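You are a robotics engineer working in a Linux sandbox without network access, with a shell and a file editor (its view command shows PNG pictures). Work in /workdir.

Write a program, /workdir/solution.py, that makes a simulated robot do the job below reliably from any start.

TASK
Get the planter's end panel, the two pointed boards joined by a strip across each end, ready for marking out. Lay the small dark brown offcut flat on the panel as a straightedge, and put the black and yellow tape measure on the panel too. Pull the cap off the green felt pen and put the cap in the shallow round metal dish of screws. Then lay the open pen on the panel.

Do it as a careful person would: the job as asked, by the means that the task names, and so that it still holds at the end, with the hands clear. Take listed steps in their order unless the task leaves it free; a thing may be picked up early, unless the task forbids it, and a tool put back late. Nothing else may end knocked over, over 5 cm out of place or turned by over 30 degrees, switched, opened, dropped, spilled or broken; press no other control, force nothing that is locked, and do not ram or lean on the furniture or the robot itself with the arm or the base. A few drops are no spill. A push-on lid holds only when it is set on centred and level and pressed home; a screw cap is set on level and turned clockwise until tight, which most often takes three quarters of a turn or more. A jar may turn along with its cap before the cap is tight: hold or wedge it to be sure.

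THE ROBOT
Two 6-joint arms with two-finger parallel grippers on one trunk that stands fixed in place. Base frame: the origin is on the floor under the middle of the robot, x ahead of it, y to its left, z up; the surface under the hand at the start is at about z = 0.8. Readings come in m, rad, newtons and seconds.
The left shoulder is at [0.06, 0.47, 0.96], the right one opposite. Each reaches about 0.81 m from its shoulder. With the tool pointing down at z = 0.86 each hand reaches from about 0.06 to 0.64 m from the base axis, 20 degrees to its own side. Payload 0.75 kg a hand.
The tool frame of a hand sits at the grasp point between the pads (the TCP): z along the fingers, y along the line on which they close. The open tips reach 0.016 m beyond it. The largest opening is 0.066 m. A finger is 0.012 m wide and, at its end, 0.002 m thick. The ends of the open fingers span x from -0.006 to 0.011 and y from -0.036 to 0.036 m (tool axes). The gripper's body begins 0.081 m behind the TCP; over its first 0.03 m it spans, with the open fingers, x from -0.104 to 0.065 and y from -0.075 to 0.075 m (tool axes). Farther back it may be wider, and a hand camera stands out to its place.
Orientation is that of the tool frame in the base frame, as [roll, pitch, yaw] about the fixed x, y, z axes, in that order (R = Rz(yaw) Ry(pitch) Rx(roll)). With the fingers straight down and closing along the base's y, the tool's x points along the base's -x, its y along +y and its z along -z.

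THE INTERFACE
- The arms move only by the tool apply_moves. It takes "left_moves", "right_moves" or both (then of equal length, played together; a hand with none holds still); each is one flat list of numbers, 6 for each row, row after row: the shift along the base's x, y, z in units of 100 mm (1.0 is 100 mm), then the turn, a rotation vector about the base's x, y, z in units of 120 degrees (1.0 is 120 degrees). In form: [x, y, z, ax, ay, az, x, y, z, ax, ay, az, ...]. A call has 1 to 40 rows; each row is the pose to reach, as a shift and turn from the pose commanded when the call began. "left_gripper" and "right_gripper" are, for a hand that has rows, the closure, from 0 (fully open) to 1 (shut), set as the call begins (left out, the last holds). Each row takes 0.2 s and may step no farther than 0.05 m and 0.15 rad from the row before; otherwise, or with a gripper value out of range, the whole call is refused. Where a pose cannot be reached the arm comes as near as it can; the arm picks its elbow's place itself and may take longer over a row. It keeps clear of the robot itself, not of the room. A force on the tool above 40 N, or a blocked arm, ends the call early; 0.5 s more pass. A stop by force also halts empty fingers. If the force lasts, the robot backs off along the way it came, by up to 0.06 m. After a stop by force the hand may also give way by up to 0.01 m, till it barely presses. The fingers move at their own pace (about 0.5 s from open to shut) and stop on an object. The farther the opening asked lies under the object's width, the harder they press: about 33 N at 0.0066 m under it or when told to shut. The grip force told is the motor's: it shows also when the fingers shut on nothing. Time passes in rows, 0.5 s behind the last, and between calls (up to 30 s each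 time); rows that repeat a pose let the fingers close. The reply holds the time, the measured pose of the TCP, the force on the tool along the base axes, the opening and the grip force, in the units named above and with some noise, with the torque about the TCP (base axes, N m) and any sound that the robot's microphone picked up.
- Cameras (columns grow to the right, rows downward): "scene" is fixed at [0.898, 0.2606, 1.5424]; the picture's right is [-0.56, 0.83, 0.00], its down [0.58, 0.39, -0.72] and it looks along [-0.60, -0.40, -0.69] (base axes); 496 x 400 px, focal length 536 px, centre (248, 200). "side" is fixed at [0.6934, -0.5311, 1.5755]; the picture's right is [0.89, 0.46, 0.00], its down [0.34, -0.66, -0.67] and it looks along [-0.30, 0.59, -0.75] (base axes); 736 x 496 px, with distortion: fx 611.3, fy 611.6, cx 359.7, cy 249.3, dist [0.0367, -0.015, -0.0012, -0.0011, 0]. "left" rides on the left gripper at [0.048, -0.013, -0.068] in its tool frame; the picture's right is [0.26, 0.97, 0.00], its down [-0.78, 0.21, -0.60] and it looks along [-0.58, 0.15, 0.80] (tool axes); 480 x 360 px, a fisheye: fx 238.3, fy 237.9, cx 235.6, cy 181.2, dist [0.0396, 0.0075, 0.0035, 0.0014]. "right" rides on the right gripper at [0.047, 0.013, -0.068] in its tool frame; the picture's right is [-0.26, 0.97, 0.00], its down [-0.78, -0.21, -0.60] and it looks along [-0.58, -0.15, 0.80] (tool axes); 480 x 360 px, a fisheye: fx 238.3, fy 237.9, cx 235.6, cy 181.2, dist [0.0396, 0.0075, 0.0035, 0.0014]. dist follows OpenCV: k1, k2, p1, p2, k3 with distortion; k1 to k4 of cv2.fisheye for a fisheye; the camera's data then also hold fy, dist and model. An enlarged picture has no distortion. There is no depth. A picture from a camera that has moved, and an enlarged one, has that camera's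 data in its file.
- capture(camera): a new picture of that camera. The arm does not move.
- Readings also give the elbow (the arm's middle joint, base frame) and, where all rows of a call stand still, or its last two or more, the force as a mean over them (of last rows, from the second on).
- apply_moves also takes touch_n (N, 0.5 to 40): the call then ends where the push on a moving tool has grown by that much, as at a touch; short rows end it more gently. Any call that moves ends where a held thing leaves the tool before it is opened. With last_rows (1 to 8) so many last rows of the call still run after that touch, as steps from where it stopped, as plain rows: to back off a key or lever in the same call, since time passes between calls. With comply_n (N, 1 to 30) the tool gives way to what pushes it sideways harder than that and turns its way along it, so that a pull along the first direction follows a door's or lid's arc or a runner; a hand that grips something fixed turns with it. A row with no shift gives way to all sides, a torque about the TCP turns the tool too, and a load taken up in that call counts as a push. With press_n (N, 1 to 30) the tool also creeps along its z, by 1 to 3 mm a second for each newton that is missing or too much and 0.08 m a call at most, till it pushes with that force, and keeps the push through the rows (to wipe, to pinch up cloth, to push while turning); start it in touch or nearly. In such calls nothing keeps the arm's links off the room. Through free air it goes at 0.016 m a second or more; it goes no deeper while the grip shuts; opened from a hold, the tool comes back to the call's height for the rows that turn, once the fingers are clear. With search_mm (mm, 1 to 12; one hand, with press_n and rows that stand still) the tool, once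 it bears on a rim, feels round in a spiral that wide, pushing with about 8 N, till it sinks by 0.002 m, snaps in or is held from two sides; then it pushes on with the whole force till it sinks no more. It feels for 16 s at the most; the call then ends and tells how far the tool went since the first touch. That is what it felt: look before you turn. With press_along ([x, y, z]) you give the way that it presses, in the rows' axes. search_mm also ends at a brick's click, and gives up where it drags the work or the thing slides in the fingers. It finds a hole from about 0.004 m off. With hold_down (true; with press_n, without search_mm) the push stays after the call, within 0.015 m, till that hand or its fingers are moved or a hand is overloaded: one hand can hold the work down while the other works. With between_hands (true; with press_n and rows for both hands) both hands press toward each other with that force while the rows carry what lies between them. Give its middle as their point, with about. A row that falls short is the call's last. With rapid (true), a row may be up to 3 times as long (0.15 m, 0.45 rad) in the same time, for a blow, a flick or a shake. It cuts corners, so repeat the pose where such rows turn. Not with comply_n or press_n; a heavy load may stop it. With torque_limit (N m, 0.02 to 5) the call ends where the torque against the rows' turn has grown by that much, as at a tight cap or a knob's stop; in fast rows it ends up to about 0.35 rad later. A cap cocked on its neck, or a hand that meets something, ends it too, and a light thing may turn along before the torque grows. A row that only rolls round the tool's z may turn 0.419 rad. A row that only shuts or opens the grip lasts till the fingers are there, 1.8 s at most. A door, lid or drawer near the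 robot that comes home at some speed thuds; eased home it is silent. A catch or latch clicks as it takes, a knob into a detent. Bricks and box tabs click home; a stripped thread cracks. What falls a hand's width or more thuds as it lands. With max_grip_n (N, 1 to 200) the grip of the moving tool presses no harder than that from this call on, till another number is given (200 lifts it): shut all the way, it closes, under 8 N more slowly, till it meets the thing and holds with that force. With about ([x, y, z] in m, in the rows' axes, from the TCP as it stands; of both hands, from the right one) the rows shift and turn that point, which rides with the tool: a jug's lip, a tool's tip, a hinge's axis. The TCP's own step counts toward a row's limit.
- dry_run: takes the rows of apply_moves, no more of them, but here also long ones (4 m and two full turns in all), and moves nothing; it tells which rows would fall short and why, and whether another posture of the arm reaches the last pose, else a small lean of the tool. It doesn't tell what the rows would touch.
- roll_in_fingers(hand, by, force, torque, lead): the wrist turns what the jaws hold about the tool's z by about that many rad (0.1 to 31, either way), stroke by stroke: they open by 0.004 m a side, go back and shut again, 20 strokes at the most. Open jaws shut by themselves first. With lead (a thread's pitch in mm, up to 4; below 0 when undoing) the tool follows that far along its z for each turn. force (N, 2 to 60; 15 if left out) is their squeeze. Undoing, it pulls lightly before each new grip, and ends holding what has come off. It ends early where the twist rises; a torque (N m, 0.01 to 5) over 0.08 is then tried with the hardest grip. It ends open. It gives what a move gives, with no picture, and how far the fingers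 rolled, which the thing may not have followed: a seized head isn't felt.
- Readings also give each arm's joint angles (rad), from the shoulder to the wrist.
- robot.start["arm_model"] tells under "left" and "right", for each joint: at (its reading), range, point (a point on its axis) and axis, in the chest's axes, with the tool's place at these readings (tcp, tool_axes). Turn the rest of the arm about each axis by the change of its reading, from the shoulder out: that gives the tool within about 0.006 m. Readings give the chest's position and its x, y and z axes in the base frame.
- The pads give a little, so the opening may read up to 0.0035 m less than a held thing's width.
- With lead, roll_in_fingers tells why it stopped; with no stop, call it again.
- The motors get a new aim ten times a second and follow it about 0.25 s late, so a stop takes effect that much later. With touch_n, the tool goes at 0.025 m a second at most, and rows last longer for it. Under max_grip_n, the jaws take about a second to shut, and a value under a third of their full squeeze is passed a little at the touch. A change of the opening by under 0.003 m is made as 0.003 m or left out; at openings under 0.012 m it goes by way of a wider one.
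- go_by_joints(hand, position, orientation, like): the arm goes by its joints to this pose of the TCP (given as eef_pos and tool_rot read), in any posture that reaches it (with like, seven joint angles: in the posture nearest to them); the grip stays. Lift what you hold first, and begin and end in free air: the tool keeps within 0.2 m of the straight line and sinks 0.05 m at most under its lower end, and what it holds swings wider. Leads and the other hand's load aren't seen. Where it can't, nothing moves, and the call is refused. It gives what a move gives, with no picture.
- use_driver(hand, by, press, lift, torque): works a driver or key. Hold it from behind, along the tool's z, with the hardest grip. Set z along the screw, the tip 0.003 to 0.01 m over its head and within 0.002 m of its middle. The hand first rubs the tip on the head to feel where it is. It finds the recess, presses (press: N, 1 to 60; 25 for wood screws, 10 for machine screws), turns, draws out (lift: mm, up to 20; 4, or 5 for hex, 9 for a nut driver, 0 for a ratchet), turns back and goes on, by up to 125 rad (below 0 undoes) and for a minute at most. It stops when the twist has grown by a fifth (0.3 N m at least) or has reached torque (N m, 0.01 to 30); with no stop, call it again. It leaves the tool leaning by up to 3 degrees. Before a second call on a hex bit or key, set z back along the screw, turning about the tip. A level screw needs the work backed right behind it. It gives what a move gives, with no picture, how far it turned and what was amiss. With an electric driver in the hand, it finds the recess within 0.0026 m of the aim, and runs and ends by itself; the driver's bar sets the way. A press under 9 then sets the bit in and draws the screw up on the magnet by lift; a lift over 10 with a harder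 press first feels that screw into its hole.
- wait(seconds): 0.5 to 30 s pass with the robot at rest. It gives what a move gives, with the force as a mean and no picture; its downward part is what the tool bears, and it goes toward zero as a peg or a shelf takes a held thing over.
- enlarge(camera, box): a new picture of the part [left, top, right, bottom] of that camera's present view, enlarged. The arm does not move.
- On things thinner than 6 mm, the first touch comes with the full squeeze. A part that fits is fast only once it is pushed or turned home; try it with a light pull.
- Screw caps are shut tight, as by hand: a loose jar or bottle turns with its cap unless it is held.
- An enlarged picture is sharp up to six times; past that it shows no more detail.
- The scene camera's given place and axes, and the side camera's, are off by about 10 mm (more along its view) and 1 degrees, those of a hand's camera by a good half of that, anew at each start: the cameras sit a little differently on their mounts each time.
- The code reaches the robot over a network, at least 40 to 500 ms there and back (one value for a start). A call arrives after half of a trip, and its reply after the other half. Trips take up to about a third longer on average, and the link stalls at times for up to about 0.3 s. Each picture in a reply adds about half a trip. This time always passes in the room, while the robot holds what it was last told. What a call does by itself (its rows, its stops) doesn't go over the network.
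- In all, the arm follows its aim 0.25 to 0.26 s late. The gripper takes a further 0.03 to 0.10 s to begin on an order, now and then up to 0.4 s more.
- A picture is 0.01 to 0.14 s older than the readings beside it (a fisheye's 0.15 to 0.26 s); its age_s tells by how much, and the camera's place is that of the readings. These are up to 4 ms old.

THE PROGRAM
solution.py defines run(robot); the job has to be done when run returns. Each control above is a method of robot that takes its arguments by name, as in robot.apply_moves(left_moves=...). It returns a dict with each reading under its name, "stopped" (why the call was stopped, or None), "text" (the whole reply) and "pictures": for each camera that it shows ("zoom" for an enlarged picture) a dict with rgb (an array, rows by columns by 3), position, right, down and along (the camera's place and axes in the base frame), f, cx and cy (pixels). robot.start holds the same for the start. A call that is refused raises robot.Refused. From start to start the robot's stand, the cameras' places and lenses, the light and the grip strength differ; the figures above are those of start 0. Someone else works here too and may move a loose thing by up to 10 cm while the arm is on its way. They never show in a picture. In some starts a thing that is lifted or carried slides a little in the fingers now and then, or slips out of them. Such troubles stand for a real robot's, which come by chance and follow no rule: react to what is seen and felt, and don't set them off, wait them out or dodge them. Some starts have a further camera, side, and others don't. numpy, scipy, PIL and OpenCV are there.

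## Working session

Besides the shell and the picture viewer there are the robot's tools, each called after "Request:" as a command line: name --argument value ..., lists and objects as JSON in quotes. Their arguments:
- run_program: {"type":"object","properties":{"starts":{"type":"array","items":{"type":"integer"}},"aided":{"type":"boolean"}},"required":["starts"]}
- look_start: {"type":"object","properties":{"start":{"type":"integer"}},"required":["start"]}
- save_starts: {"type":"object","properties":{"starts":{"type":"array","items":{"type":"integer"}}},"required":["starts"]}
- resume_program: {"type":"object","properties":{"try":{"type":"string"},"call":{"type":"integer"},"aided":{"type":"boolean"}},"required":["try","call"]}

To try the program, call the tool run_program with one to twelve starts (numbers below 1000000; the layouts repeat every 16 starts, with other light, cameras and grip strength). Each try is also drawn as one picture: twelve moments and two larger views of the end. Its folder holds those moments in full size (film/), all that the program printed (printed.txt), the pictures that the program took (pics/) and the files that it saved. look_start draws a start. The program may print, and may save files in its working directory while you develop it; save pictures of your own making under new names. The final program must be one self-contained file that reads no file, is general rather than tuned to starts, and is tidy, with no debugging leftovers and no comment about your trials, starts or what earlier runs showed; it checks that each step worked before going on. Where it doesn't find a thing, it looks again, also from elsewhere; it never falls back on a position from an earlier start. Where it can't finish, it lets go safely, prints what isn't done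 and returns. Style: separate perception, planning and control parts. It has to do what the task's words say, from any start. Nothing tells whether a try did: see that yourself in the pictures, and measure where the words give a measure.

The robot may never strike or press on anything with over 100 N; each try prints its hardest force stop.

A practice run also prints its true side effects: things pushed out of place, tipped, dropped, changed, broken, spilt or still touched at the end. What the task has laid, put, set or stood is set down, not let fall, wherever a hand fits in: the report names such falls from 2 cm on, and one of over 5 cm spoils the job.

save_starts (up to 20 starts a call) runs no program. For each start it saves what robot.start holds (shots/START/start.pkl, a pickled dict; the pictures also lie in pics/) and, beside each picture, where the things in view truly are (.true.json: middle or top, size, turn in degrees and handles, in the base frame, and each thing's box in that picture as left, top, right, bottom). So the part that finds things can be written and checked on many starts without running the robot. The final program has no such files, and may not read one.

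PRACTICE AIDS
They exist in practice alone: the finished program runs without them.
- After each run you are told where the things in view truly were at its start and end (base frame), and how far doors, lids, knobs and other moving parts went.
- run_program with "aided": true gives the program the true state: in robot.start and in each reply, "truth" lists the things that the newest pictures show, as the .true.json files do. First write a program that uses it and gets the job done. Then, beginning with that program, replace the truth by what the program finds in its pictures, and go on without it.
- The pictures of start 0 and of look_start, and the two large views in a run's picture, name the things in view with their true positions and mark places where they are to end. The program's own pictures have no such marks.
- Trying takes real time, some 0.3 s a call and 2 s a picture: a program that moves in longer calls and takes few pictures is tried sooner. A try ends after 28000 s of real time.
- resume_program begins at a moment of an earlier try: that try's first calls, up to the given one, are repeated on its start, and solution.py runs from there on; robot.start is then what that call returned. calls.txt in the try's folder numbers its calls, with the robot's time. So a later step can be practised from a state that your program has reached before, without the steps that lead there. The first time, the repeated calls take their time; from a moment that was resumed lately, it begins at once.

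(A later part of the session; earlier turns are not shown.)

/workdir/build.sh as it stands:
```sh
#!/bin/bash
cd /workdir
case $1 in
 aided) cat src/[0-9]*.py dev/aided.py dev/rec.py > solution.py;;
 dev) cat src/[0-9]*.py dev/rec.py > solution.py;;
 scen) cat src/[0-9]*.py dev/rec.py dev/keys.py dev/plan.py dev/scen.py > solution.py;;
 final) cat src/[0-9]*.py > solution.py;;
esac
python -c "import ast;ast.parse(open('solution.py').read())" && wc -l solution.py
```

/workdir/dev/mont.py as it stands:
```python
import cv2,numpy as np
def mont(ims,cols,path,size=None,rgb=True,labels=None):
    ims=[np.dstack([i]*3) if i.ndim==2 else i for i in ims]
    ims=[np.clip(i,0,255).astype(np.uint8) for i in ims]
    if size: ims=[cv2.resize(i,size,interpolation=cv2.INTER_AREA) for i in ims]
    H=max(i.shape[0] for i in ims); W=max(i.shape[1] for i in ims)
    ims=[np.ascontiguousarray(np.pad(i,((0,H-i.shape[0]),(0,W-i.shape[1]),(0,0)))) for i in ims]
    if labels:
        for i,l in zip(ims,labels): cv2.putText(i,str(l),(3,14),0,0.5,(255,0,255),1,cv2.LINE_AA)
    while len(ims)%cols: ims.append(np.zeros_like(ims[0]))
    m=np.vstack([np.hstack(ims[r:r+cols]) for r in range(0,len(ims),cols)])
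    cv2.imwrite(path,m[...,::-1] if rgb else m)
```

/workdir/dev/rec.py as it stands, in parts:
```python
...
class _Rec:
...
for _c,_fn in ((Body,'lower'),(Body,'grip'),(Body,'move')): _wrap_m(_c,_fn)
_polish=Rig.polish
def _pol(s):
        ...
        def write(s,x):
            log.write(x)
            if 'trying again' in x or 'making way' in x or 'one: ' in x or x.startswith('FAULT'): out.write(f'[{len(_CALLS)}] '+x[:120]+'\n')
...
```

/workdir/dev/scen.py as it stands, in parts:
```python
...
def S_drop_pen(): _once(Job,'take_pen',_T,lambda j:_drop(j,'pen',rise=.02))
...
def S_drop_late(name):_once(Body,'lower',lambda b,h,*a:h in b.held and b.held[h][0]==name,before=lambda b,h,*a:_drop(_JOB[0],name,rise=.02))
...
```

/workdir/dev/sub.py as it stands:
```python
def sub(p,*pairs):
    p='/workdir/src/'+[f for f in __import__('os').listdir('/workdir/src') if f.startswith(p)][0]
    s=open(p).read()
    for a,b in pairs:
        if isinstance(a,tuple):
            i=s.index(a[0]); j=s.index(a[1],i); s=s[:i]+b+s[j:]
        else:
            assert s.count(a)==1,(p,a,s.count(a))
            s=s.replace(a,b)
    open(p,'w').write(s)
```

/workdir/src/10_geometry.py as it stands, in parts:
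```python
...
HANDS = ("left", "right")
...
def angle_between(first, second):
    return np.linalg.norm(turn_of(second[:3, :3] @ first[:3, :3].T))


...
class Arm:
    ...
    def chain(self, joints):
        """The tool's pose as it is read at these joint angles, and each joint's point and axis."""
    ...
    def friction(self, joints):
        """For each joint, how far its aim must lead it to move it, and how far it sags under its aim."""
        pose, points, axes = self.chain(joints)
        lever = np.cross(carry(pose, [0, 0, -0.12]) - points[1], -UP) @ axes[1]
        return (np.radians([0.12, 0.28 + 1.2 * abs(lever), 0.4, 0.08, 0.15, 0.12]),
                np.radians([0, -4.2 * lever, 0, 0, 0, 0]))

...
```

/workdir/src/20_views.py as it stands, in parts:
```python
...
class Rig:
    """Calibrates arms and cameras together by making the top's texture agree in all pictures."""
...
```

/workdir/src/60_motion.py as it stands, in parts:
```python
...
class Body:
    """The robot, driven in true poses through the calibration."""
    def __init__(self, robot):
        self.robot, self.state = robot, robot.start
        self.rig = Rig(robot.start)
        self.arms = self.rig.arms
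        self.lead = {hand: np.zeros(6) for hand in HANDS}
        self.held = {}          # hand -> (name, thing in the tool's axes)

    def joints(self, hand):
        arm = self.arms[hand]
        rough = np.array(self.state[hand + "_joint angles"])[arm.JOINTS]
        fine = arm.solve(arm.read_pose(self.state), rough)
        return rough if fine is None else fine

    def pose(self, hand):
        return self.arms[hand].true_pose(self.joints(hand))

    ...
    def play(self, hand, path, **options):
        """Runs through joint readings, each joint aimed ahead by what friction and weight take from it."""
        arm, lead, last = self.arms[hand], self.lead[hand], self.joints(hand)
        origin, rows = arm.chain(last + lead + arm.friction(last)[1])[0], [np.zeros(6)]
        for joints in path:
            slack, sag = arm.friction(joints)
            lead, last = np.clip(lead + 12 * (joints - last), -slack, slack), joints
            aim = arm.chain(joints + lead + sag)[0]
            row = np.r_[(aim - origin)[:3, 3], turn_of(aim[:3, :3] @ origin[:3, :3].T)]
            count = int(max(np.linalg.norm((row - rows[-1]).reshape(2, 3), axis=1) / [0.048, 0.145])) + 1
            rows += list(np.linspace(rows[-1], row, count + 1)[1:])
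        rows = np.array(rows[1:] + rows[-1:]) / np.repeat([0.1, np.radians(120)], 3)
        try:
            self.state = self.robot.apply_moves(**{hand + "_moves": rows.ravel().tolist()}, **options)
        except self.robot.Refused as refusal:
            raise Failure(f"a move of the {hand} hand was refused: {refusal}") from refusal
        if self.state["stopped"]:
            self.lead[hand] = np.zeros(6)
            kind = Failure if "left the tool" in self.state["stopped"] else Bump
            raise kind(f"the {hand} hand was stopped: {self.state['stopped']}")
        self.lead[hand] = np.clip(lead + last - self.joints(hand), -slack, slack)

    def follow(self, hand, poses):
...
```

View /workdir/runs/020_start38/film.png

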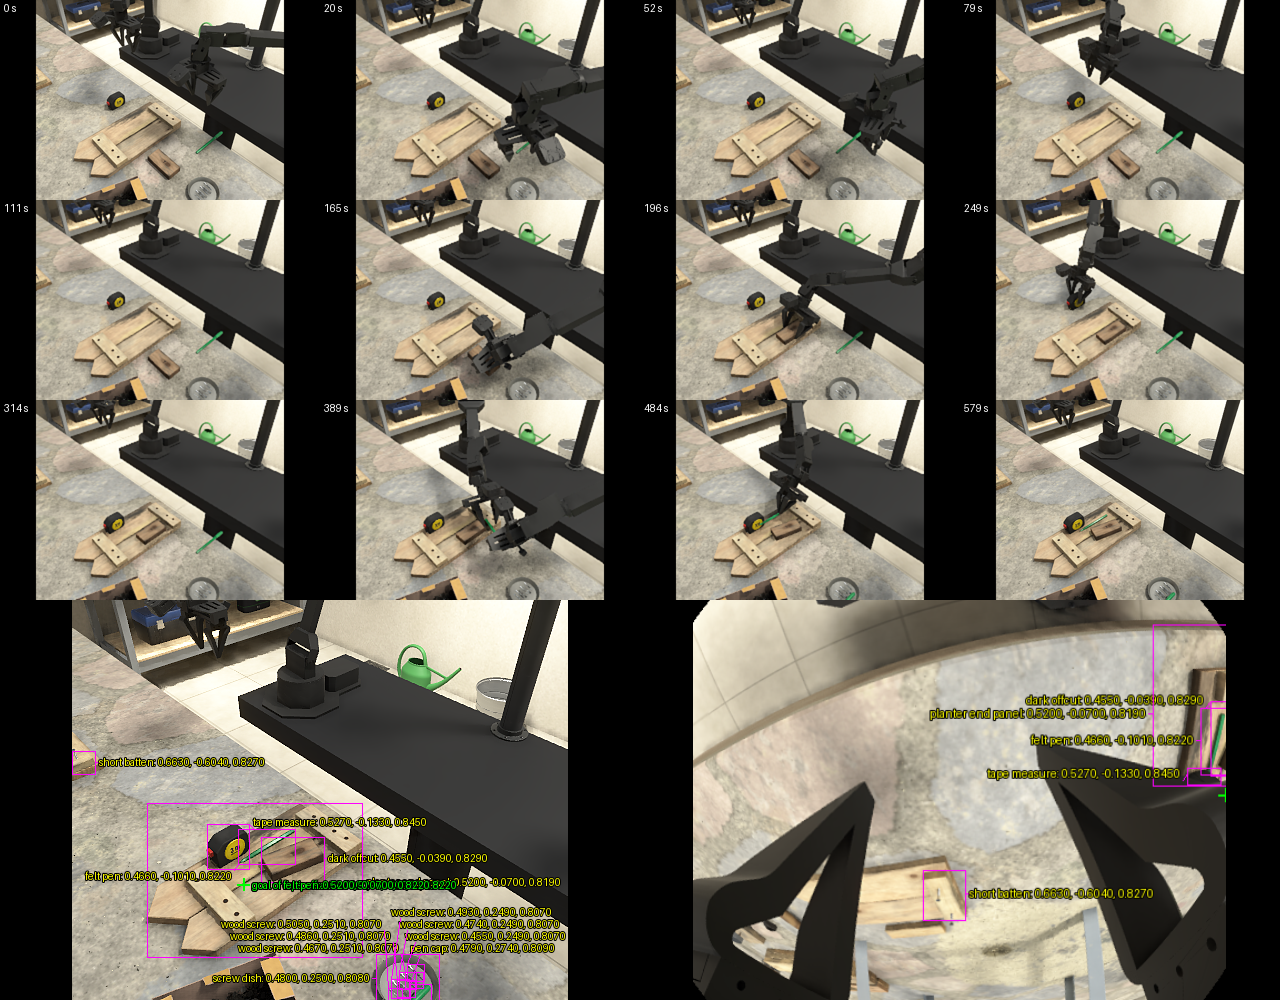

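```bash
cd /workdir/runs; cut -c1-170 020_start38/log.txt | sed -n 108,150p; echo; grep -n -A22 'confirm_held PEN' 020_start32/log.txt | cut -c1-170; ls 020_start38/film
```

```text
[177] move right [387.  -7. 912.] yaw 73 lean 35 miss [-0.2 -1.4  0. ] 0.2deg n=1 F=[-12.7, -13.5, -0.2] w=0.04 t=375.0
  [179] #57 confirm_held PEN 4 -> PEN [-43.3  -0.8  36.4] yaw 179.9 pitch 31 c=0.00 d=1.8 s=0.88/2.4 0.8s
[184] move right [393.  21. 873.] yaw 73 lean 35 miss [-0.8  2.1  1.4] 0.2deg n=5 F=[-1.9, -1.5, -8.8] w=0.04 t=389.2
[185] grip right [394.  20. 874.] yaw 73 lean 35  n=1 F=[1.6, 3.3, -0.1] w=0.0076 t=390.9
  !call 186 None heard: pop
[186] move left [439. 153. 869.] yaw -107 lean 32 miss [ 2.  -1.4 -0.4] 0.5deg n=1 F=[15.9, -11.1, -5.3] w=0.0094 t=395.2
[189] move left [474. 276. 860.] yaw 0 lean 32 miss [-0.2  0.8 -0.4] 0.4deg n=2 F=[13.8, -10.2, -4.7] w=0.0094 t=406.3
  [193] #58 confirm_held CAP 3 -> CAP [ 2.4 -0.3 10. ] yaw -180.0 pitch 33 c=0.00 d=2.7 s=0.89/0.5 0.3s
  [193] #60 confirm DISH 3 -> DISH [477.4 248.6 800. ] yaw 0.0 pitch -0 c=0.57 d=0.2 s=0.48/2.0 0.1s
  [193] #62 confirm OFFCUT 3 -> OFFCUT [446.6 -19.6 829.5] yaw 0.7 pitch -0 c=0.68 d=1.6 s=0.80/1.4 0.1s
[194] move left [475. 275. 854.] yaw 0 lean 32 miss [1.2 0.  1.9] 0.5deg n=1 F=[1.0, -1.5, 5.4] w=0.0094 t=413.6
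[201] lower left [473. 274. 830.] yaw -0 lean 32 miss [-0.9 -1.  -1.6] 0.1deg n=8 F=[-11.0, 8.9, 2.3] w=0.0094 t=424.8
[202] grip left [473. 274. 830.] yaw 0 lean 32  n=1 F=[-6.3, 4.8, 2.1] w=0.014 t=426.3
[204] move left [473. 273. 851.] yaw -0 lean 32 miss [-0.3 -0.7  0.9] 0.3deg n=2 F=[2.6, -1.3, -7.5] w=0.014 t=430.2
[205] move left [474. 275. 886.] yaw 0 lean 32 miss [ 0.7  1.7 -0.1] 0.5deg n=1 F=[-1.1, 1.4, -10.4] w=0.014 t=432.4
[207] move left [470. 311. 927.] yaw -61 lean 0 miss [-0.9  1.1  0.2] 0.4deg n=2 F=[-16.5, 5.6, -3.8] w=0.014 t=439.3
[208] grip left [470. 311. 927.] yaw -61 lean 0  n=1 F=[-5.5, 1.7, 1.9] w=0.0659 t=441.2
[211] move left [441. 281. 923.] yaw 10 lean 0 miss [ 0.6 -0.3 -3.6] 0.5deg n=1 F=[15.2, -5.5, -1.9] w=0.0659 t=448.5
  [214] #64 find cap 3 -> CAP [476.6 274.  809.2] yaw -0.1 pitch -0 c=0.85 s=0.87/3.0 0.4s
  [214] #66 confirm DISH 3 -> DISH [477.4 249.1 800. ] yaw 0.0 pitch -0 c=0.57 d=0.6 s=0.52/2.5 0.1s
  [214] #67 confirm CARTON 3 -> CARTON [710.6 139.  800. ] yaw -18.5 pitch 0 c=0.65 d=1.7 s=0.61/1.2 0.1s
  [214] #68 confirm OFFCUT 3 -> OFFCUT [445.9 -19.6 829.5] yaw 0.5 pitch -0 c=0.68 d=1.1 s=0.81/0.8 0.0s
  [214] #70 confirm CAP 3 -> CAP [476.6 274.  809.2] yaw -0.2 pitch -0 c=0.85 d=0.0 s=0.85/3.0 0.0s
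[215] move left [ 299.  499. 1047.] yaw 0 lean 0 miss [-1.3 -1.1 -2.8] 0.3deg n=1 F=[2.3, -1.1, -9.0] w=0.0659 t=458.9
[217] move right [423. -80. 883.] yaw -0 lean 35 miss [-3.2 -2.4 -3.9] 0.8deg n=2 F=[11.2, 16.5, -5.8] w=0.0065 t=466.5
[219] move right [425. -79. 862.] yaw 0 lean 36 miss [-1.4 -1.4 -2.2] 0.3deg n=2 F=[-10.5, -13.9, 2.7] w=0.0065 t=470.1
  [223] #71 confirm_held BARREL 3 -> BARREL [-19.4   0.   32.7] yaw 0.6 pitch -38 c=0.00 d=5.7 s=0.77/1.5 0.4s
  [223] #72 confirm PANEL 3 -> PANEL [515.8 -71.6 800. ] yaw -0.3 pitch -0 c=0.55 d=0.2 s=0.57/1.8 0.2s
  [223] #73 confirm DISH 3 -> DISH [477.7 247.4 800. ] yaw 0.0 pitch -0 c=0.57 d=1.2 s=0.49/1.0 0.0s
  [223] #75 confirm OFFCUT 3 -> None s=0.15/2.4 0.1s
  [223] #76 find offcut 3 -> OFFCUT [451.9 -41.3 829.5] yaw 165.5 pitch -0 c=0.67 s=0.69/2.1 0.8s
  [223] #77 confirm TAPE_STANDING 3 -> TAPE_STANDING [ 525.3 -134.9  846. ] yaw 0.4 pitch 0 c=0.69 d=0.5 s=0.62/2.0 0.0s
  [223] #78 confirm CAP 3 -> CAP [475.1 275.1 809.2] yaw -1.1 pitch -0 c=0.85 d=2.1 s=0.88/1.0 0.0s
[224] move right [425. -79. 868.] yaw 0 lean 35 miss [ 0.1 -0.6 -4.9] 0.5deg n=1 F=[-0.4, -0.9, -9.2] w=0.0065 t=479.0
[225] move right [ 425. -100.  870.] yaw -0 lean 37 miss [-0.6  0.7 -2.8] 0.3deg n=1 F=[9.7, 16.1, -4.7] w=0.0065 t=480.7
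[228] move right [ 426. -101.  866.] yaw -1 lean 38 miss [ 0.6 -0.8  0.3] 0.2deg n=3 F=[-4.0, -7.8, 2.4] w=0.0065 t=485.2
  [232] #79 confirm_held BARREL 3 -> BARREL [-20.3   0.2  32.7] yaw 0.6 pitch -37 c=0.00 d=1.5 s=0.63/1.5 0.4s
  [232] #80 confirm PANEL 3 -> PANEL [516.  -71.4 800. ] yaw -0.1 pitch -0 c=0.55 d=0.7 s=0.53/1.9 0.2s
  [232] #81 confirm DISH 3 -> DISH [477.2 247.1 800. ] yaw 0.0 pitch -0 c=0.57 d=1.5 s=0.50/0.8 0.0s
  [232] #83 confirm OFFCUT 3 -> OFFCUT [451.8 -41.1 829.5] yaw 165.6 pitch -0 c=0.67 d=0.3 s=0.70/2.7 0.1s
  [232] #84 confirm TAPE_STANDING 3 -> TAPE_STANDING [ 524.7 -134.5  846. ] yaw -0.4 pitch 0 c=0.69 d=0.8 s=0.60/1.7 0.0s
  [232] #85 confirm CAP 3 -> CAP [474.9 275.1 809.2] yaw -1.1 pitch -0 c=0.85 d=2.3 s=0.91/1.0 0.0s
[233] move right [ 425. -101.  856.] yaw -0 lean 37 miss [-0.9 -0.8 -0.9] 0.3deg n=1 F=[2.3, 3.3, 5.8] w=0.0065 t=492.4

110:  [173] #57 confirm_held PEN 4 -> PEN [-44.9  -1.3  36.6] yaw -179.5 pitch 32 c=0.00 d=2.2 s=0.93/2.0 0.6s
111-[177] move right [398.  17. 868.] yaw 72 lean 35 miss [-0.  -0.2 -1.5] 0.2deg n=4 F=[2.0, 2.5, -6.9] w=0.0396 t=327.1
112-[178] grip right [397.  18. 868.] yaw 72 lean 35  n=1 F=[4.6, 5.4, -2.2] w=0.0077 t=328.4
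113-  !call 179 None heard: pop
114-[179] move left [444. 153. 864.] yaw -107 lean 32 miss [ 1.3 -1.7 -2.1] 0.2deg n=1 F=[15.0, -9.5, -5.6] w=0.0094 t=332.3
115-[182] move left [478. 272. 859.] yaw -0 lean 32 miss [-0.7 -1.4 -0.9] 0.4deg n=2 F=[12.1, -9.4, -4.6] w=0.0094 t=349.8
116-  [185] #58 confirm_held CAP 2 -> None s=0.91/0.3 0.2s
117-  [185] #60 confirm DISH 2 -> DISH [483.6 247.4 800. ] yaw 0.0 pitch 0 c=0.61 d=0.2 s=0.60/1.5 0.1s
118-  [185] #62 confirm OFFCUT 2 -> OFFCUT [453.6 -22.1 829.5] yaw -0.5 pitch -0 c=0.71 d=2.5 s=0.87/0.7 0.0s
119-[187] move left [478. 275. 851.] yaw 0 lean 32 miss [-0.5  0.9 -0.7] 0.4deg n=2 F=[0.2, -1.0, 4.8] w=0.0094 t=355.9
120-[192] lower left [477. 274. 830.] yaw 0 lean 31 miss [-1.4  0.1 -2. ] 0.4deg n=7 F=[-3.1, 3.0, 3.2] w=0.0094 t=362.2
121-[193] grip left [476. 275. 829.] yaw 0 lean 31  n=1 F=[-2.7, 2.1, -2.4] w=0.0144 t=364.2
122-[195] move left [477. 274. 850.] yaw 0 lean 31 miss [ 0.1 -0.9  1. ] 0.2deg n=2 F=[2.5, -1.5, -9.5] w=0.0144 t=367.6
123-[196] move left [475. 274. 886.] yaw 1 lean 31 miss [-1.8  0.3  0.3] 0.3deg n=1 F=[0.1, -0.4, -9.3] w=0.0144 t=369.6
124-[198] move left [478. 310. 929.] yaw -60 lean 0 miss [ 1.1 -0.2  2.1] 0.4deg n=2 F=[-15.3, 5.5, -2.6] w=0.0144 t=376.2
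125-[199] grip left [478. 310. 928.] yaw -60 lean 0  n=1 F=[-10.8, 3.7, 0.1] w=0.066 t=377.9
126-[202] move left [447. 282. 923.] yaw 10 lean 0 miss [ 0.6  0.3 -3.5] 0.5deg n=1 F=[16.4, -6.8, -1.3] w=0.066 t=384.3
127-  [205] #64 find cap 3 -> CAP [480.3 274.1 809.2] yaw 0.3 pitch -0 c=0.83 s=0.85/3.0 0.3s
128-  [205] #66 confirm DISH 3 -> DISH [483.6 247.7 800. ] yaw -0.0 pitch 0 c=0.61 d=0.3 s=0.52/2.6 0.0s
129-  [205] #67 confirm CARTON 3 -> CARTON [716.8 137.2 800. ] yaw -18.9 pitch 0 c=0.69 d=1.9 s=0.62/1.2 0.0s
130-  [205] #68 confirm OFFCUT 3 -> OFFCUT [453.6 -22.2 829.5] yaw -0.6 pitch -0 c=0.71 d=2.4 s=0.85/0.7 0.0s
131-  [205] #70 confirm CAP 3 -> CAP [480.3 274.1 809.2] yaw 0.2 pitch -0 c=0.83 d=0.1 s=0.83/3.0 0.0s
132-[206] move left [ 299.  499. 1048.] yaw -0 lean 1 miss [-1.1 -1.4 -2.4] 0.5deg n=1 F=[2.4, -1.3, -7.7] w=0.066 t=390.9
00_0s.png
01_20s.png
02_52s.png
03_79s.png
04_111s.png
05_165s.png
06_196s.png
07_249s.png
08_314s.png
09_389s.png
10_484s.png
11_579s.png
```

```bash
cd /workdir; cat dev/h1.py | head -40; cat dev/base.py | head -40; sed -n 212,222p runs/020_start38/calls.txt | cut -c1-300; grep -n -A12 'move left \[ 299.  499. 1048' runs/020_start32/log.txt | tail -14| cut -c1-170; for s in 28 31 35 33 36; do grep -B3 'confirm_held BARREL' runs/020_start$s/log.txt | head -4 | cut -c1-170; done
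```

```text
from lib import *
np.set_printoptions(precision=2)
def show(run,a,b,hand):
    D=load(run); st=dict(D['start']); 
    for i in range(a,b+1):
        n,k,r=D['calls'][i-1]
        if hand+'_eef_pos' not in r: continue
        mv=np.array(k.get(hand+'_moves',[0]*6)).reshape(-1,6)
        print(i,n,len(mv),'cmd',(mv[-1,:3]*100).round(1),(mv[-1,3:]*120).round(2),k.get(hand+'_gripper'),'pos',(np.array(r[hand+'_eef_pos'])*1000).round(1),'F',r[hand+'_ft_force'],'T',r[hand+'_ft_torque'],'w',r[hand+'_width'],'q',np.degrees(np.array(r[hand+'_joint angles'])[[0,1,3,4,5,6]]).round(1))
show(*sys.argv[1:2],int(sys.argv[2]),int(sys.argv[3]),sys.argv[4])
import numpy as np, cv2, pickle, time
from scipy.spatial.transform import Rotation as Rot
def pose(r,h): return np.array(r[h+'_eef_pos']), Rot.from_euler('xyz',r[h+'_tool_rot']).as_matrix()
def down(yaw=0,tilt=0):
    return Rot.from_euler('z',yaw,degrees=True).as_matrix()@Rot.from_euler('y',-tilt,degrees=True).as_matrix()@np.diag([-1.,1,-1])
def rows(p,R,p1,R1,step=0.03,turn=0.1,hold=1,n=None):
    d=np.array(p1)-p; w=Rot.from_matrix(R1@R.T).as_rotvec()
    n=n or max(1,int(np.ceil(max(np.linalg.norm(d)/step,np.linalg.norm(w)/turn))))
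    out=[]
    for i in list(range(1,n+1))+[n]*hold:
        out+=list(d*i/n/0.1)+list(w*i/n/np.radians(120))
    return [float(x) for x in out]
def proj(p,X):
    q=np.array([p['right'],p['down'],p['along']])@(np.array(X)-p['position'])
    return p['cx']+p['f']*q[0]/q[2],p['cy']+p['f']*q[1]/q[2]
212 450.4 s wait
213 450.9 s capture
214 451.9 s enlarge
215 458.9 s apply_moves
216 463.8 s apply_moves
217 466.5 s apply_moves
218 468.4 s apply_moves
219 470.1 s apply_moves
220 472.0 s wait
221 472.6 s capture
222 473.4 s enlarge
132:[206] move left [ 299.  499. 1048.] yaw -0 lean 1 miss [-1.1 -1.4 -2.4] 0.5deg n=1 F=[2.4, -1.3, -7.7] w=0.066 t=390.9
133-[209] move right [429. -81. 881.] yaw -0 lean 35 miss [-1.5 -2.4 -2.6] 0.5deg n=3 F=[-3.3, -5.8, -3.9] w=0.0077 t=399.4
134-[211] move right [430. -78. 864.] yaw -1 lean 35 miss [-0.4  0.8 -0.4] 0.1deg n=2 F=[0.5, 3.5, 5.3] w=0.0077 t=402.3
135-  [215] #71 confirm_held BARREL 3 -> BARREL [-24.9  -1.2  30.8] yaw 0.5 pitch -35 c=0.00 d=3.8 s=0.85/1.5 0.4s
136-  [215] #72 confirm PANEL 3 -> PANEL [522.1 -73.5 800. ] yaw -0.4 pitch -0 c=0.73 d=0.7 s=0.67/1.8 0.2s
137-  [215] #73 confirm DISH 3 -> DISH [483.9 246.  800. ] yaw 0.0 pitch 0 c=0.61 d=1.4 s=0.50/1.0 0.0s
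138-  [215] #75 confirm OFFCUT 3 -> None s=0.23/2.5 0.1s
139-  [215] #76 find offcut 3 -> OFFCUT [457.2 -35.5 829.5] yaw 169.4 pitch -0 c=0.69 s=0.72/2.3 0.7s
140-  [215] #77 confirm TAPE_STANDING 3 -> TAPE_STANDING [ 531.6 -137.2  846. ] yaw -0.7 pitch 0 c=0.73 d=0.7 s=0.62/1.9 0.0s
141-  [215] #78 confirm CAP 3 -> CAP [478.9 275.4 809.2] yaw 0.0 pitch -0 c=0.83 d=2.0 s=0.88/1.0 0.0s
142-[217] move right [431. -91. 863.] yaw -1 lean 35 miss [ 0.7 -0.7 -0.9] 0.3deg n=2 F=[11.0, 13.9, -5.3] w=0.0077 t=409.9
143-  [221] #79 confirm_held BARREL 3 -> BARREL [-25.3  -0.7  29.8] yaw -0.2 pitch -35 c=0.00 d=3.1 s=0.88/1.4 0.4s
144-  [221] #80 confirm PANEL 3 -> PANEL [522.1 -73.6 800. ] yaw -0.3 pitch -0 c=0.73 d=0.1 s=0.64/1.8 0.2s
[216] move right [398.  26. 882.] yaw 73 lean 36 miss [ 1.4 -0.4 -0.8] 0.4deg n=3 F=[15.1, 17.0, -2.8] w=0.0076 t=386.2
[218] move right [426. -74. 882.] yaw 0 lean 34 miss [-1.7  0.3 -0.8] 0.4deg n=2 F=[12.4, 15.5, -3.7] w=0.0076 t=393.1
[220] move right [427. -76. 863.] yaw 0 lean 35 miss [ 0.1 -1.3 -0.9] 0.3deg n=2 F=[-8.7, -11.7, 2.3] w=0.0076 t=395.8
  [224] #77 confirm_held BARREL 3 -> BARREL [-23.5  -0.3  29. ] yaw 0.2 pitch -35 c=0.00 d=2.9 s=0.91/1.4 0.4s
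[210] move right [400.  21. 885.] yaw 73 lean 35 miss [ 0.3 -0.4 -1.6] 0.3deg n=1 F=[1.1, 2.1, -8.1] w=0.0077 t=380.1
[212] move right [431. -78. 888.] yaw -0 lean 35 miss [ 0.8 -0.2  1.4] 0.4deg n=2 F=[11.9, 15.3, -4.0] w=0.0077 t=387.3
[214] move right [429. -78. 862.] yaw 0 lean 35 miss [-0.7 -0.5 -1.9] 0.3deg n=2 F=[-8.7, -13.3, 3.5] w=0.0077 t=390.1
  [218] #77 confirm_held BARREL 3 -> BARREL [-21.    0.5  30.4] yaw -0.2 pitch -36 c=0.00 d=3.0 s=0.83/1.4 0.4s
[296] move right [399.  17. 891.] yaw 72 lean 35 miss [0.9 1.8 3.9] 0.4deg n=2 F=[12.6, 15.2, -3.2] w=0.0076 t=507.4
[298] move right [431. -79. 887.] yaw -0 lean 36 miss [-0.7 -0.3  0.5] 0.2deg n=2 F=[9.6, 14.1, -5.0] w=0.0076 t=514.4
[300] move right [432. -79. 864.] yaw 0 lean 36 miss [ 0.7 -0.7 -0.4] 0.5deg n=2 F=[1.5, 1.8, 5.2] w=0.0076 t=517.1
  [304] #101 confirm_held BARREL 3 -> BARREL [-21.8   0.2  30.3] yaw -0.4 pitch -36 c=0.00 d=2.9 s=0.94/1.5 0.4s
[239] move right [415.  43. 881.] yaw 73 lean 34 miss [-0.9 -2.1 -3.1] 0.7deg n=1 F=[1.9, 2.0, -8.5] w=0.0076 t=468.8
[241] move right [479. -37. 883.] yaw -0 lean 36 miss [-0.7 -0.3 -0.9] 0.5deg n=2 F=[2.2, 1.2, 5.0] w=0.0076 t=475.6
[242] move right [479. -38. 864.] yaw 1 lean 36 miss [-0.1 -1.  -0.3] 0.5deg n=1 F=[3.2, 4.6, 5.3] w=0.0076 t=477.3
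  [246] #88 confirm_held BARREL 3 -> BARREL [-22.2   0.3  25.8] yaw -0.3 pitch -38 c=0.00 d=4.4 s=0.91/1.2 0.3s
[221] move right [412.  38. 885.] yaw 74 lean 35 miss [-0.8 -0.5  0.4] 0.3deg n=1 F=[-3.0, -1.7, -8.9] w=0.0076 t=385.2
[223] move right [473. -38. 886.] yaw -0 lean 36 miss [0.8 0.6 1.7] 0.2deg n=2 F=[3.3, 2.2, 4.3] w=0.0076 t=391.7
[224] move right [471. -41. 863.] yaw -0 lean 35 miss [-1.1 -1.7 -0.8] 0.6deg n=1 F=[3.5, 4.4, 5.6] w=0.0076 t=393.4
  [228] #77 confirm_held BARREL 3 -> BARREL [-22.2   0.3  29.5] yaw -0.7 pitch -36 c=0.00 d=1.5 s=0.71/1.4 0.4s
```

```bash
cd /workdir/dev; python h1.py 020_start38 183 190 right; python h1.py 020_start38 214 219 right; echo;  python h1.py 020_start32 177 180 right; python h1.py 020_start32 206 211 right; echo; python h1.py 020_start31 208 214 right; cat lib.py | head -50
```

```text
183 apply_moves 2 cmd [3.2 1.6 8.4] [ 0.7  -0.37  0.05] None pos [393.5  19.9 865.5] F [5.2, 4.6, -6.9] T [-0.18, 0.21, 0.05] w 0.04 q [ 51.9  35.7  80.9  20.5  34.5 -39.6]
184 apply_moves 2 cmd [ 2.2 -0.6  2.2] [ 0.3  -0.27 -0.13] None pos [394.6  21.2 868.8] F [-1.9, -1.5, -8.8] T [0.25, -0.17, -0.18] w 0.04 q [ 51.9  35.7  80.4  20.5  34.9 -39.6]
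185 apply_moves 2 cmd [0. 0. 0.] [-0. -0. -0.] 1.0 pos [395.8  20.9 869.8] F [1.6, 3.3, -0.1] T [-0.14, -0.04, 0.02] w 0.0076 q [ 51.7  35.6  80.3  20.7  34.9 -40.1]
186 apply_moves 1 cmd [0 0 0] [0 0 0] None pos [397.5  21.8 872.3] F [3.3, 3.8, -6.7] T [0.1, -0.06, -0.05] w 0.0076 q [ 51.6  35.5  80.2  21.   34.7 -40.1]
187 wait 1 cmd [0 0 0] [0 0 0] None pos [397.2  21.7 872.9] F [3.3, 3.8, -6.3] T [0.11, -0.1, -0.04] w 0.0076 q [ 51.6  35.5  80.2  21.   34.7 -40.1]
188 apply_moves 1 cmd [0 0 0] [0 0 0] None pos [397.8  21.9 874.7] F [4.3, 5.4, -5.1] T [0.09, -0.02, -0.06] w 0.0076 q [ 51.6  35.3  80.1  21.   34.7 -40.1]
189 apply_moves 1 cmd [0 0 0] [0 0 0] None pos [397.9  22.4 875.9] F [4.1, 4.2, -4.4] T [0.07, -0.02, -0.06] w 0.0076 q [ 51.6  35.2  80.1  21.   34.8 -40.1]
190 wait 1 cmd [0 0 0] [0 0 0] None pos [397.9  22.5 876.4] F [2.7, 4.9, -4.0] T [0.06, 0.02, -0.06] w 0.0076 q [ 51.6  35.2  80.1  21.   34.8 -40.1]
215 apply_moves 1 cmd [0 0 0] [0 0 0] None pos [398.7  23.1 883.5] F [1.8, 2.2, -0.5] T [0.0, 0.0, -0.04] w 0.0076 q [ 51.6  34.6  80.1  20.9  34.8 -40.1]
216 apply_moves 19 cmd [ 26.5 -79.2  -0.6] [ -6.23   4.95 -57.16] None pos [426.7 -57.1 874.8] F [12.0, 15.2, -5.6] T [0.37, -0.06, 0.11] w 0.0065 q [ 55.   33.1  81.5 -25.   49.   47.3]
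217 apply_moves 8 cmd [  6.3 -23.    9.8] [  3.75  -9.46 -17.47] None pos [431.9 -79.6 885.7] F [11.2, 16.5, -5.8] T [0.18, 0.1, 0.07] w 0.0065 q [ 57.6  31.2  86.5 -42.2  51.2  78.3]
218 apply_moves 4 cmd [  1.5  -1.4 -38.1] [-1.31  0.72  0.18] None pos [431.3 -80.7 868.1] F [-3.1, -2.7, 5.1] T [-0.27, 0.14, -0.25] w 0.0065 q [ 57.6  32.7  87.9 -44.2  49.1  81.1]
219 apply_moves 2 cmd [ 3.8  3.8 -0.9] [ 0.37 -0.2   0.38] None pos [433.7 -78.3 864.8] F [-10.5, -13.9, 2.7] T [-0.23, 0.14, -0.27] w 0.0065 q [ 57.5  33.3  87.6 -44.6  48.4  81.1]

177 apply_moves 2 cmd [1.9 3.2 8.8] [ 0.85 -0.43  0.11] None pos [396.7  15.2 864.7] F [2.0, 2.5, -6.9] T [0.09, -0.14, -0.04] w 0.0396 q [ 50.9  35.5  81.9  23.6  34.  -37. ]
178 apply_moves 2 cmd [-0. -0. -0.] [-0.  0. -0.] 1.0 pos [396.2  15.4 865.1] F [4.6, 5.4, -2.2] T [0.1, -0.08, -0.11] w 0.0077 q [ 51.1  35.4  81.9  23.   34.  -36.5]
179 apply_moves 1 cmd [0 0 0] [0 0 0] None pos [396.3  16.2 867.7] F [-0.4, 1.1, -6.5] T [0.03, -0.2, -0.01] w 0.0077 q [ 51.   35.3  81.7  23.4  34.4 -36.8]
180 wait 1 cmd [0 0 0] [0 0 0] None pos [396.1  16.2 868. ] F [2.0, 3.0, -5.7] T [-0.06, -0.07, 0.0] w 0.0077 q [ 51.   35.3  81.7  23.5  34.4 -36.8]
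206 apply_moves 1 cmd [0 0 0] [0 0 0] None pos [397.3  18.5 878.2] F [2.2, 1.9, -0.9] T [0.03, -0.02, -0.02] w 0.0077 q [ 51.   34.4  81.4  23.6  34.4 -36.9]
207 apply_moves 19 cmd [ 24.  -82.2  -4.9] [ -8.77   6.26 -56.77] None pos [423.4 -64.5 868.7] F [10.3, 13.7, -3.9] T [0.18, 0.03, 0.02] w 0.0077 q [ 54.1  32.8  82.6 -22.1  49.1  50.6]
208 apply_moves 8 cmd [  8.  -25.1   7.7] [  2.1   -9.36 -17.68] None pos [431.8 -90.1 876.7] F [9.1, 13.2, -5.2] T [0.16, 0.06, 0.02] w 0.0077 q [ 56.3  31.1  87.5 -39.5  51.   81. ]
209 apply_moves 2 cmd [1.9 3.8 1.5] [ 0.01 -0.31  0.16] None pos [432.6 -88.1 879.9] F [-3.3, -5.8, -3.9] T [0.2, 0.06, 0.02] w 0.0077 q [ 56.5  31.1  87.  -39.6  51.3  80.9]
210 apply_moves 3 cmd [ -0.8  -0.9 -31.2] [-0.89  0.6  -0.07] None pos [434.2 -85.7 868.1] F [1.6, 2.6, 5.5] T [-0.21, 0.1, -0.28] w 0.0077 q [ 56.5  32.5  87.3 -41.1  49.7  83.1]
211 apply_moves 2 cmd [ 1.4 -1.1 -4.8] [-0.06  0.13 -0.04] None pos [434.1 -85.  862.9] F [0.5, 3.5, 5.3] T [-0.2, 0.14, -0.21] w 0.0077 q [ 56.5  33.1  87.3 -41.4  49.2  83.5]

209 apply_moves 1 cmd [0 0 0] [0 0 0] None pos [402.7  20.3 867.9] F [-2.0, -1.6, 0.7] T [0.02, 0.0, -0.03] w 0.0077 q [ 50.7  36.1  80.5  24.2  33.6 -37.5]
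210 apply_moves 4 cmd [ 2.4  2.8 38.9] [ 1.52 -1.21 -0.01] None pos [403.   19.9 885. ] F [1.1, 2.1, -8.1] T [0.25, -0.18, -0.12] w 0.0077 q [ 50.6  34.6  79.8  23.3  35.7 -36.3]
211 apply_moves 19 cmd [ 20.2 -79.6  -8.5] [ -7.66   6.77 -56.1 ] None pos [426.6 -57.4 883.2] F [13.4, 17.5, -3.0] T [-0.23, 0.22, -0.12] w 0.0077 q [ 54.4  32.   81.5 -22.7  49.1  50.4]
212 apply_moves 8 cmd [  6.5 -23.2   0.9] [  3.49  -7.93 -17.49] None pos [433.9 -80.7 887. ] F [11.9, 15.3, -4.0] T [-0.07, 0.13, -0.1] w 0.0077 q [ 56.4  30.6  86.4 -38.7  50.1  80.3]
213 apply_moves 4 cmd [ -1.4  -1.  -40.1] [-1.52  0.83  0.36] None pos [433.1 -80.9 869.9] F [1.3, 2.2, 6.3] T [-0.22, 0.16, -0.26] w 0.0077 q [ 56.6  31.8  88.2 -41.2  47.5  83.5]
214 apply_moves 2 cmd [ 3.2  2.4 -3. ] [0.25 0.06 0.09] None pos [432.5 -81.1 861.2] F [-8.7, -13.3, 3.5] T [-0.26, 0.13, -0.27] w 0.0077 q [ 56.6  32.8  88.2 -41.2  47.2  83.5]
import sys,pickle,time,glob,json
sys.path.insert(0,'/workdir/dev')
for _f in sorted(glob.glob('/workdir/src/[0-9]*.py')): exec(compile(open(_f).read(),_f,'exec'))
from mont import mont
np.set_printoptions(suppress=True,linewidth=200,precision=1)
def undict(d):
    v=View.__new__(View); v.__dict__.update(d); return v
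def load(run):
    D=pickle.load(open(f'/workdir/runs/{run}/rec.pkl','rb')); D['views']={k:undict(v) for k,v in D['views'].items()}; return D
def thing(t): return None if t is None else Thing(globals()[t[0]],*t[1:])
_s=open('/workdir/dev/aided.py').read(); exec(_s[:_s.index('def find(')])
def tstr(t): return 'None' if t is None else f'{[k for k,v in globals().items() if v is t.shape][0]} {(t.middle*1000).round(1)} {np.degrees(heading(t.pose[:3,0])):.1f}'+(f' tilt {np.degrees(np.arccos(min(1,t.pose[2,2]))):.0f}' if t.pose[2,2]<0.9995 else '')
def loadw(run):
    D=load(run); V=[D['views'][c] for c in D['asks'][0]['views']]
    for v in D['views'].values(): v.__dict__.pop('clear',None)
    if not hasattr(V[0],'white'):
        rig=Rig.__new__(Rig); rig.views=V; rig.white={v.camera:np.zeros(3) for v in V}
        for v in D['views'].values(): v.white=rig.white[v.camera]
        rig.balance()
    return D
def draw(t,v,size=None,pad=40):
    im=v.rgb.copy(); im[v.clear<.5]=im[v.clear<.5]*0.6+np.array([0,0,90]); px=v.project(edges_of(t,v.eye)[0]); lo=np.clip(px.min(0)-pad,0,[400,300]).astype(int); hi=np.maximum(px.max(0)+pad,lo+30).astype(int)
    im=im[lo[1]:hi[1],lo[0]:hi[0]]; k=min(320/im.shape[1],240/im.shape[0]); im=cv2.resize(im,None,fx=k,fy=k)
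    for p in (px-lo+.5)*k-.5: cv2.circle(im,tuple(np.round(p).astype(int)),0,(255,0,255),-1)
    return im
RUNS=['008_start0']+[f'009_start{s}' for s in (1,2,3,4,6,7,9)]
truth_of=_truth; true_thing=_true
from scipy import optimize
TAPE_STANDING,TAPE_LYING,TAPE_LYING2=TAPES
```

```bash
cd /workdir; python - <<'E'
import sys; sys.path.insert(0,'dev')
from sub import sub
sub('60',
("""        self.lead = {hand: np.zeros(6) for hand in HANDS}
""","""        self.aims = {hand: self.joints(hand) for hand in HANDS}     # where the joints would creep to at rest
"""),
("""        arm, lead, last = self.arms[hand], self.lead[hand], self.joints(hand)
        origin, rows = arm.chain(last + lead + arm.friction(last)[1])[0], [np.zeros(6)]
""","""        arm, last = self.arms[hand], self.joints(hand)
        slack, sag = arm.friction(last)
        lead = np.clip(self.aims[hand] - last, -slack, slack)
        origin, rows = arm.chain(last + lead + sag)[0], [np.zeros(6)]
"""),
("""            self.lead[hand] = np.zeros(6)
""","""            self.aims[hand] = self.joints(hand)
"""),
("""        self.lead[hand] = np.clip(lead + last - self.joints(hand), -slack, slack)
""","""        self.aims[hand] = self.joints(hand) + np.clip(lead + last - self.joints(hand), -slack, slack)
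"""))
s=open('dev/rec.py').read()
if '_follow' not in s:
    s=s.replace("_polish=Rig.polish","""_follow=Body.follow
def _fol(s,hand,poses):
    P0=s.pose(hand); _follow(s,hand,poses)
    if np.linalg.norm((P0-poses[-1])[:3,3])>.015: print(f'    follow [{len(_CALLS)}] {hand} {len(poses)} held={s.held.get(hand,[None])[0]} err {((s.pose(hand)-poses[-1])[:3,3]*1000).round(1)} {np.degrees(angle_between(s.pose(hand),poses[-1])):.1f}')
Body.follow=_fol
_polish=Rig.polish""")
    open('dev/rec.py','w').write(s)
E
cat > dev/plan.py <<'E'
_PLAN={8:'S_drop_pen()',9:'S_drop_late("open pen")',10:'S_drop_late("cap")',11:'S_drop_late("tape")',12:'S_drop_late("offcut")'}
E
./build.sh scen
```

```text
1940 solution.py
```

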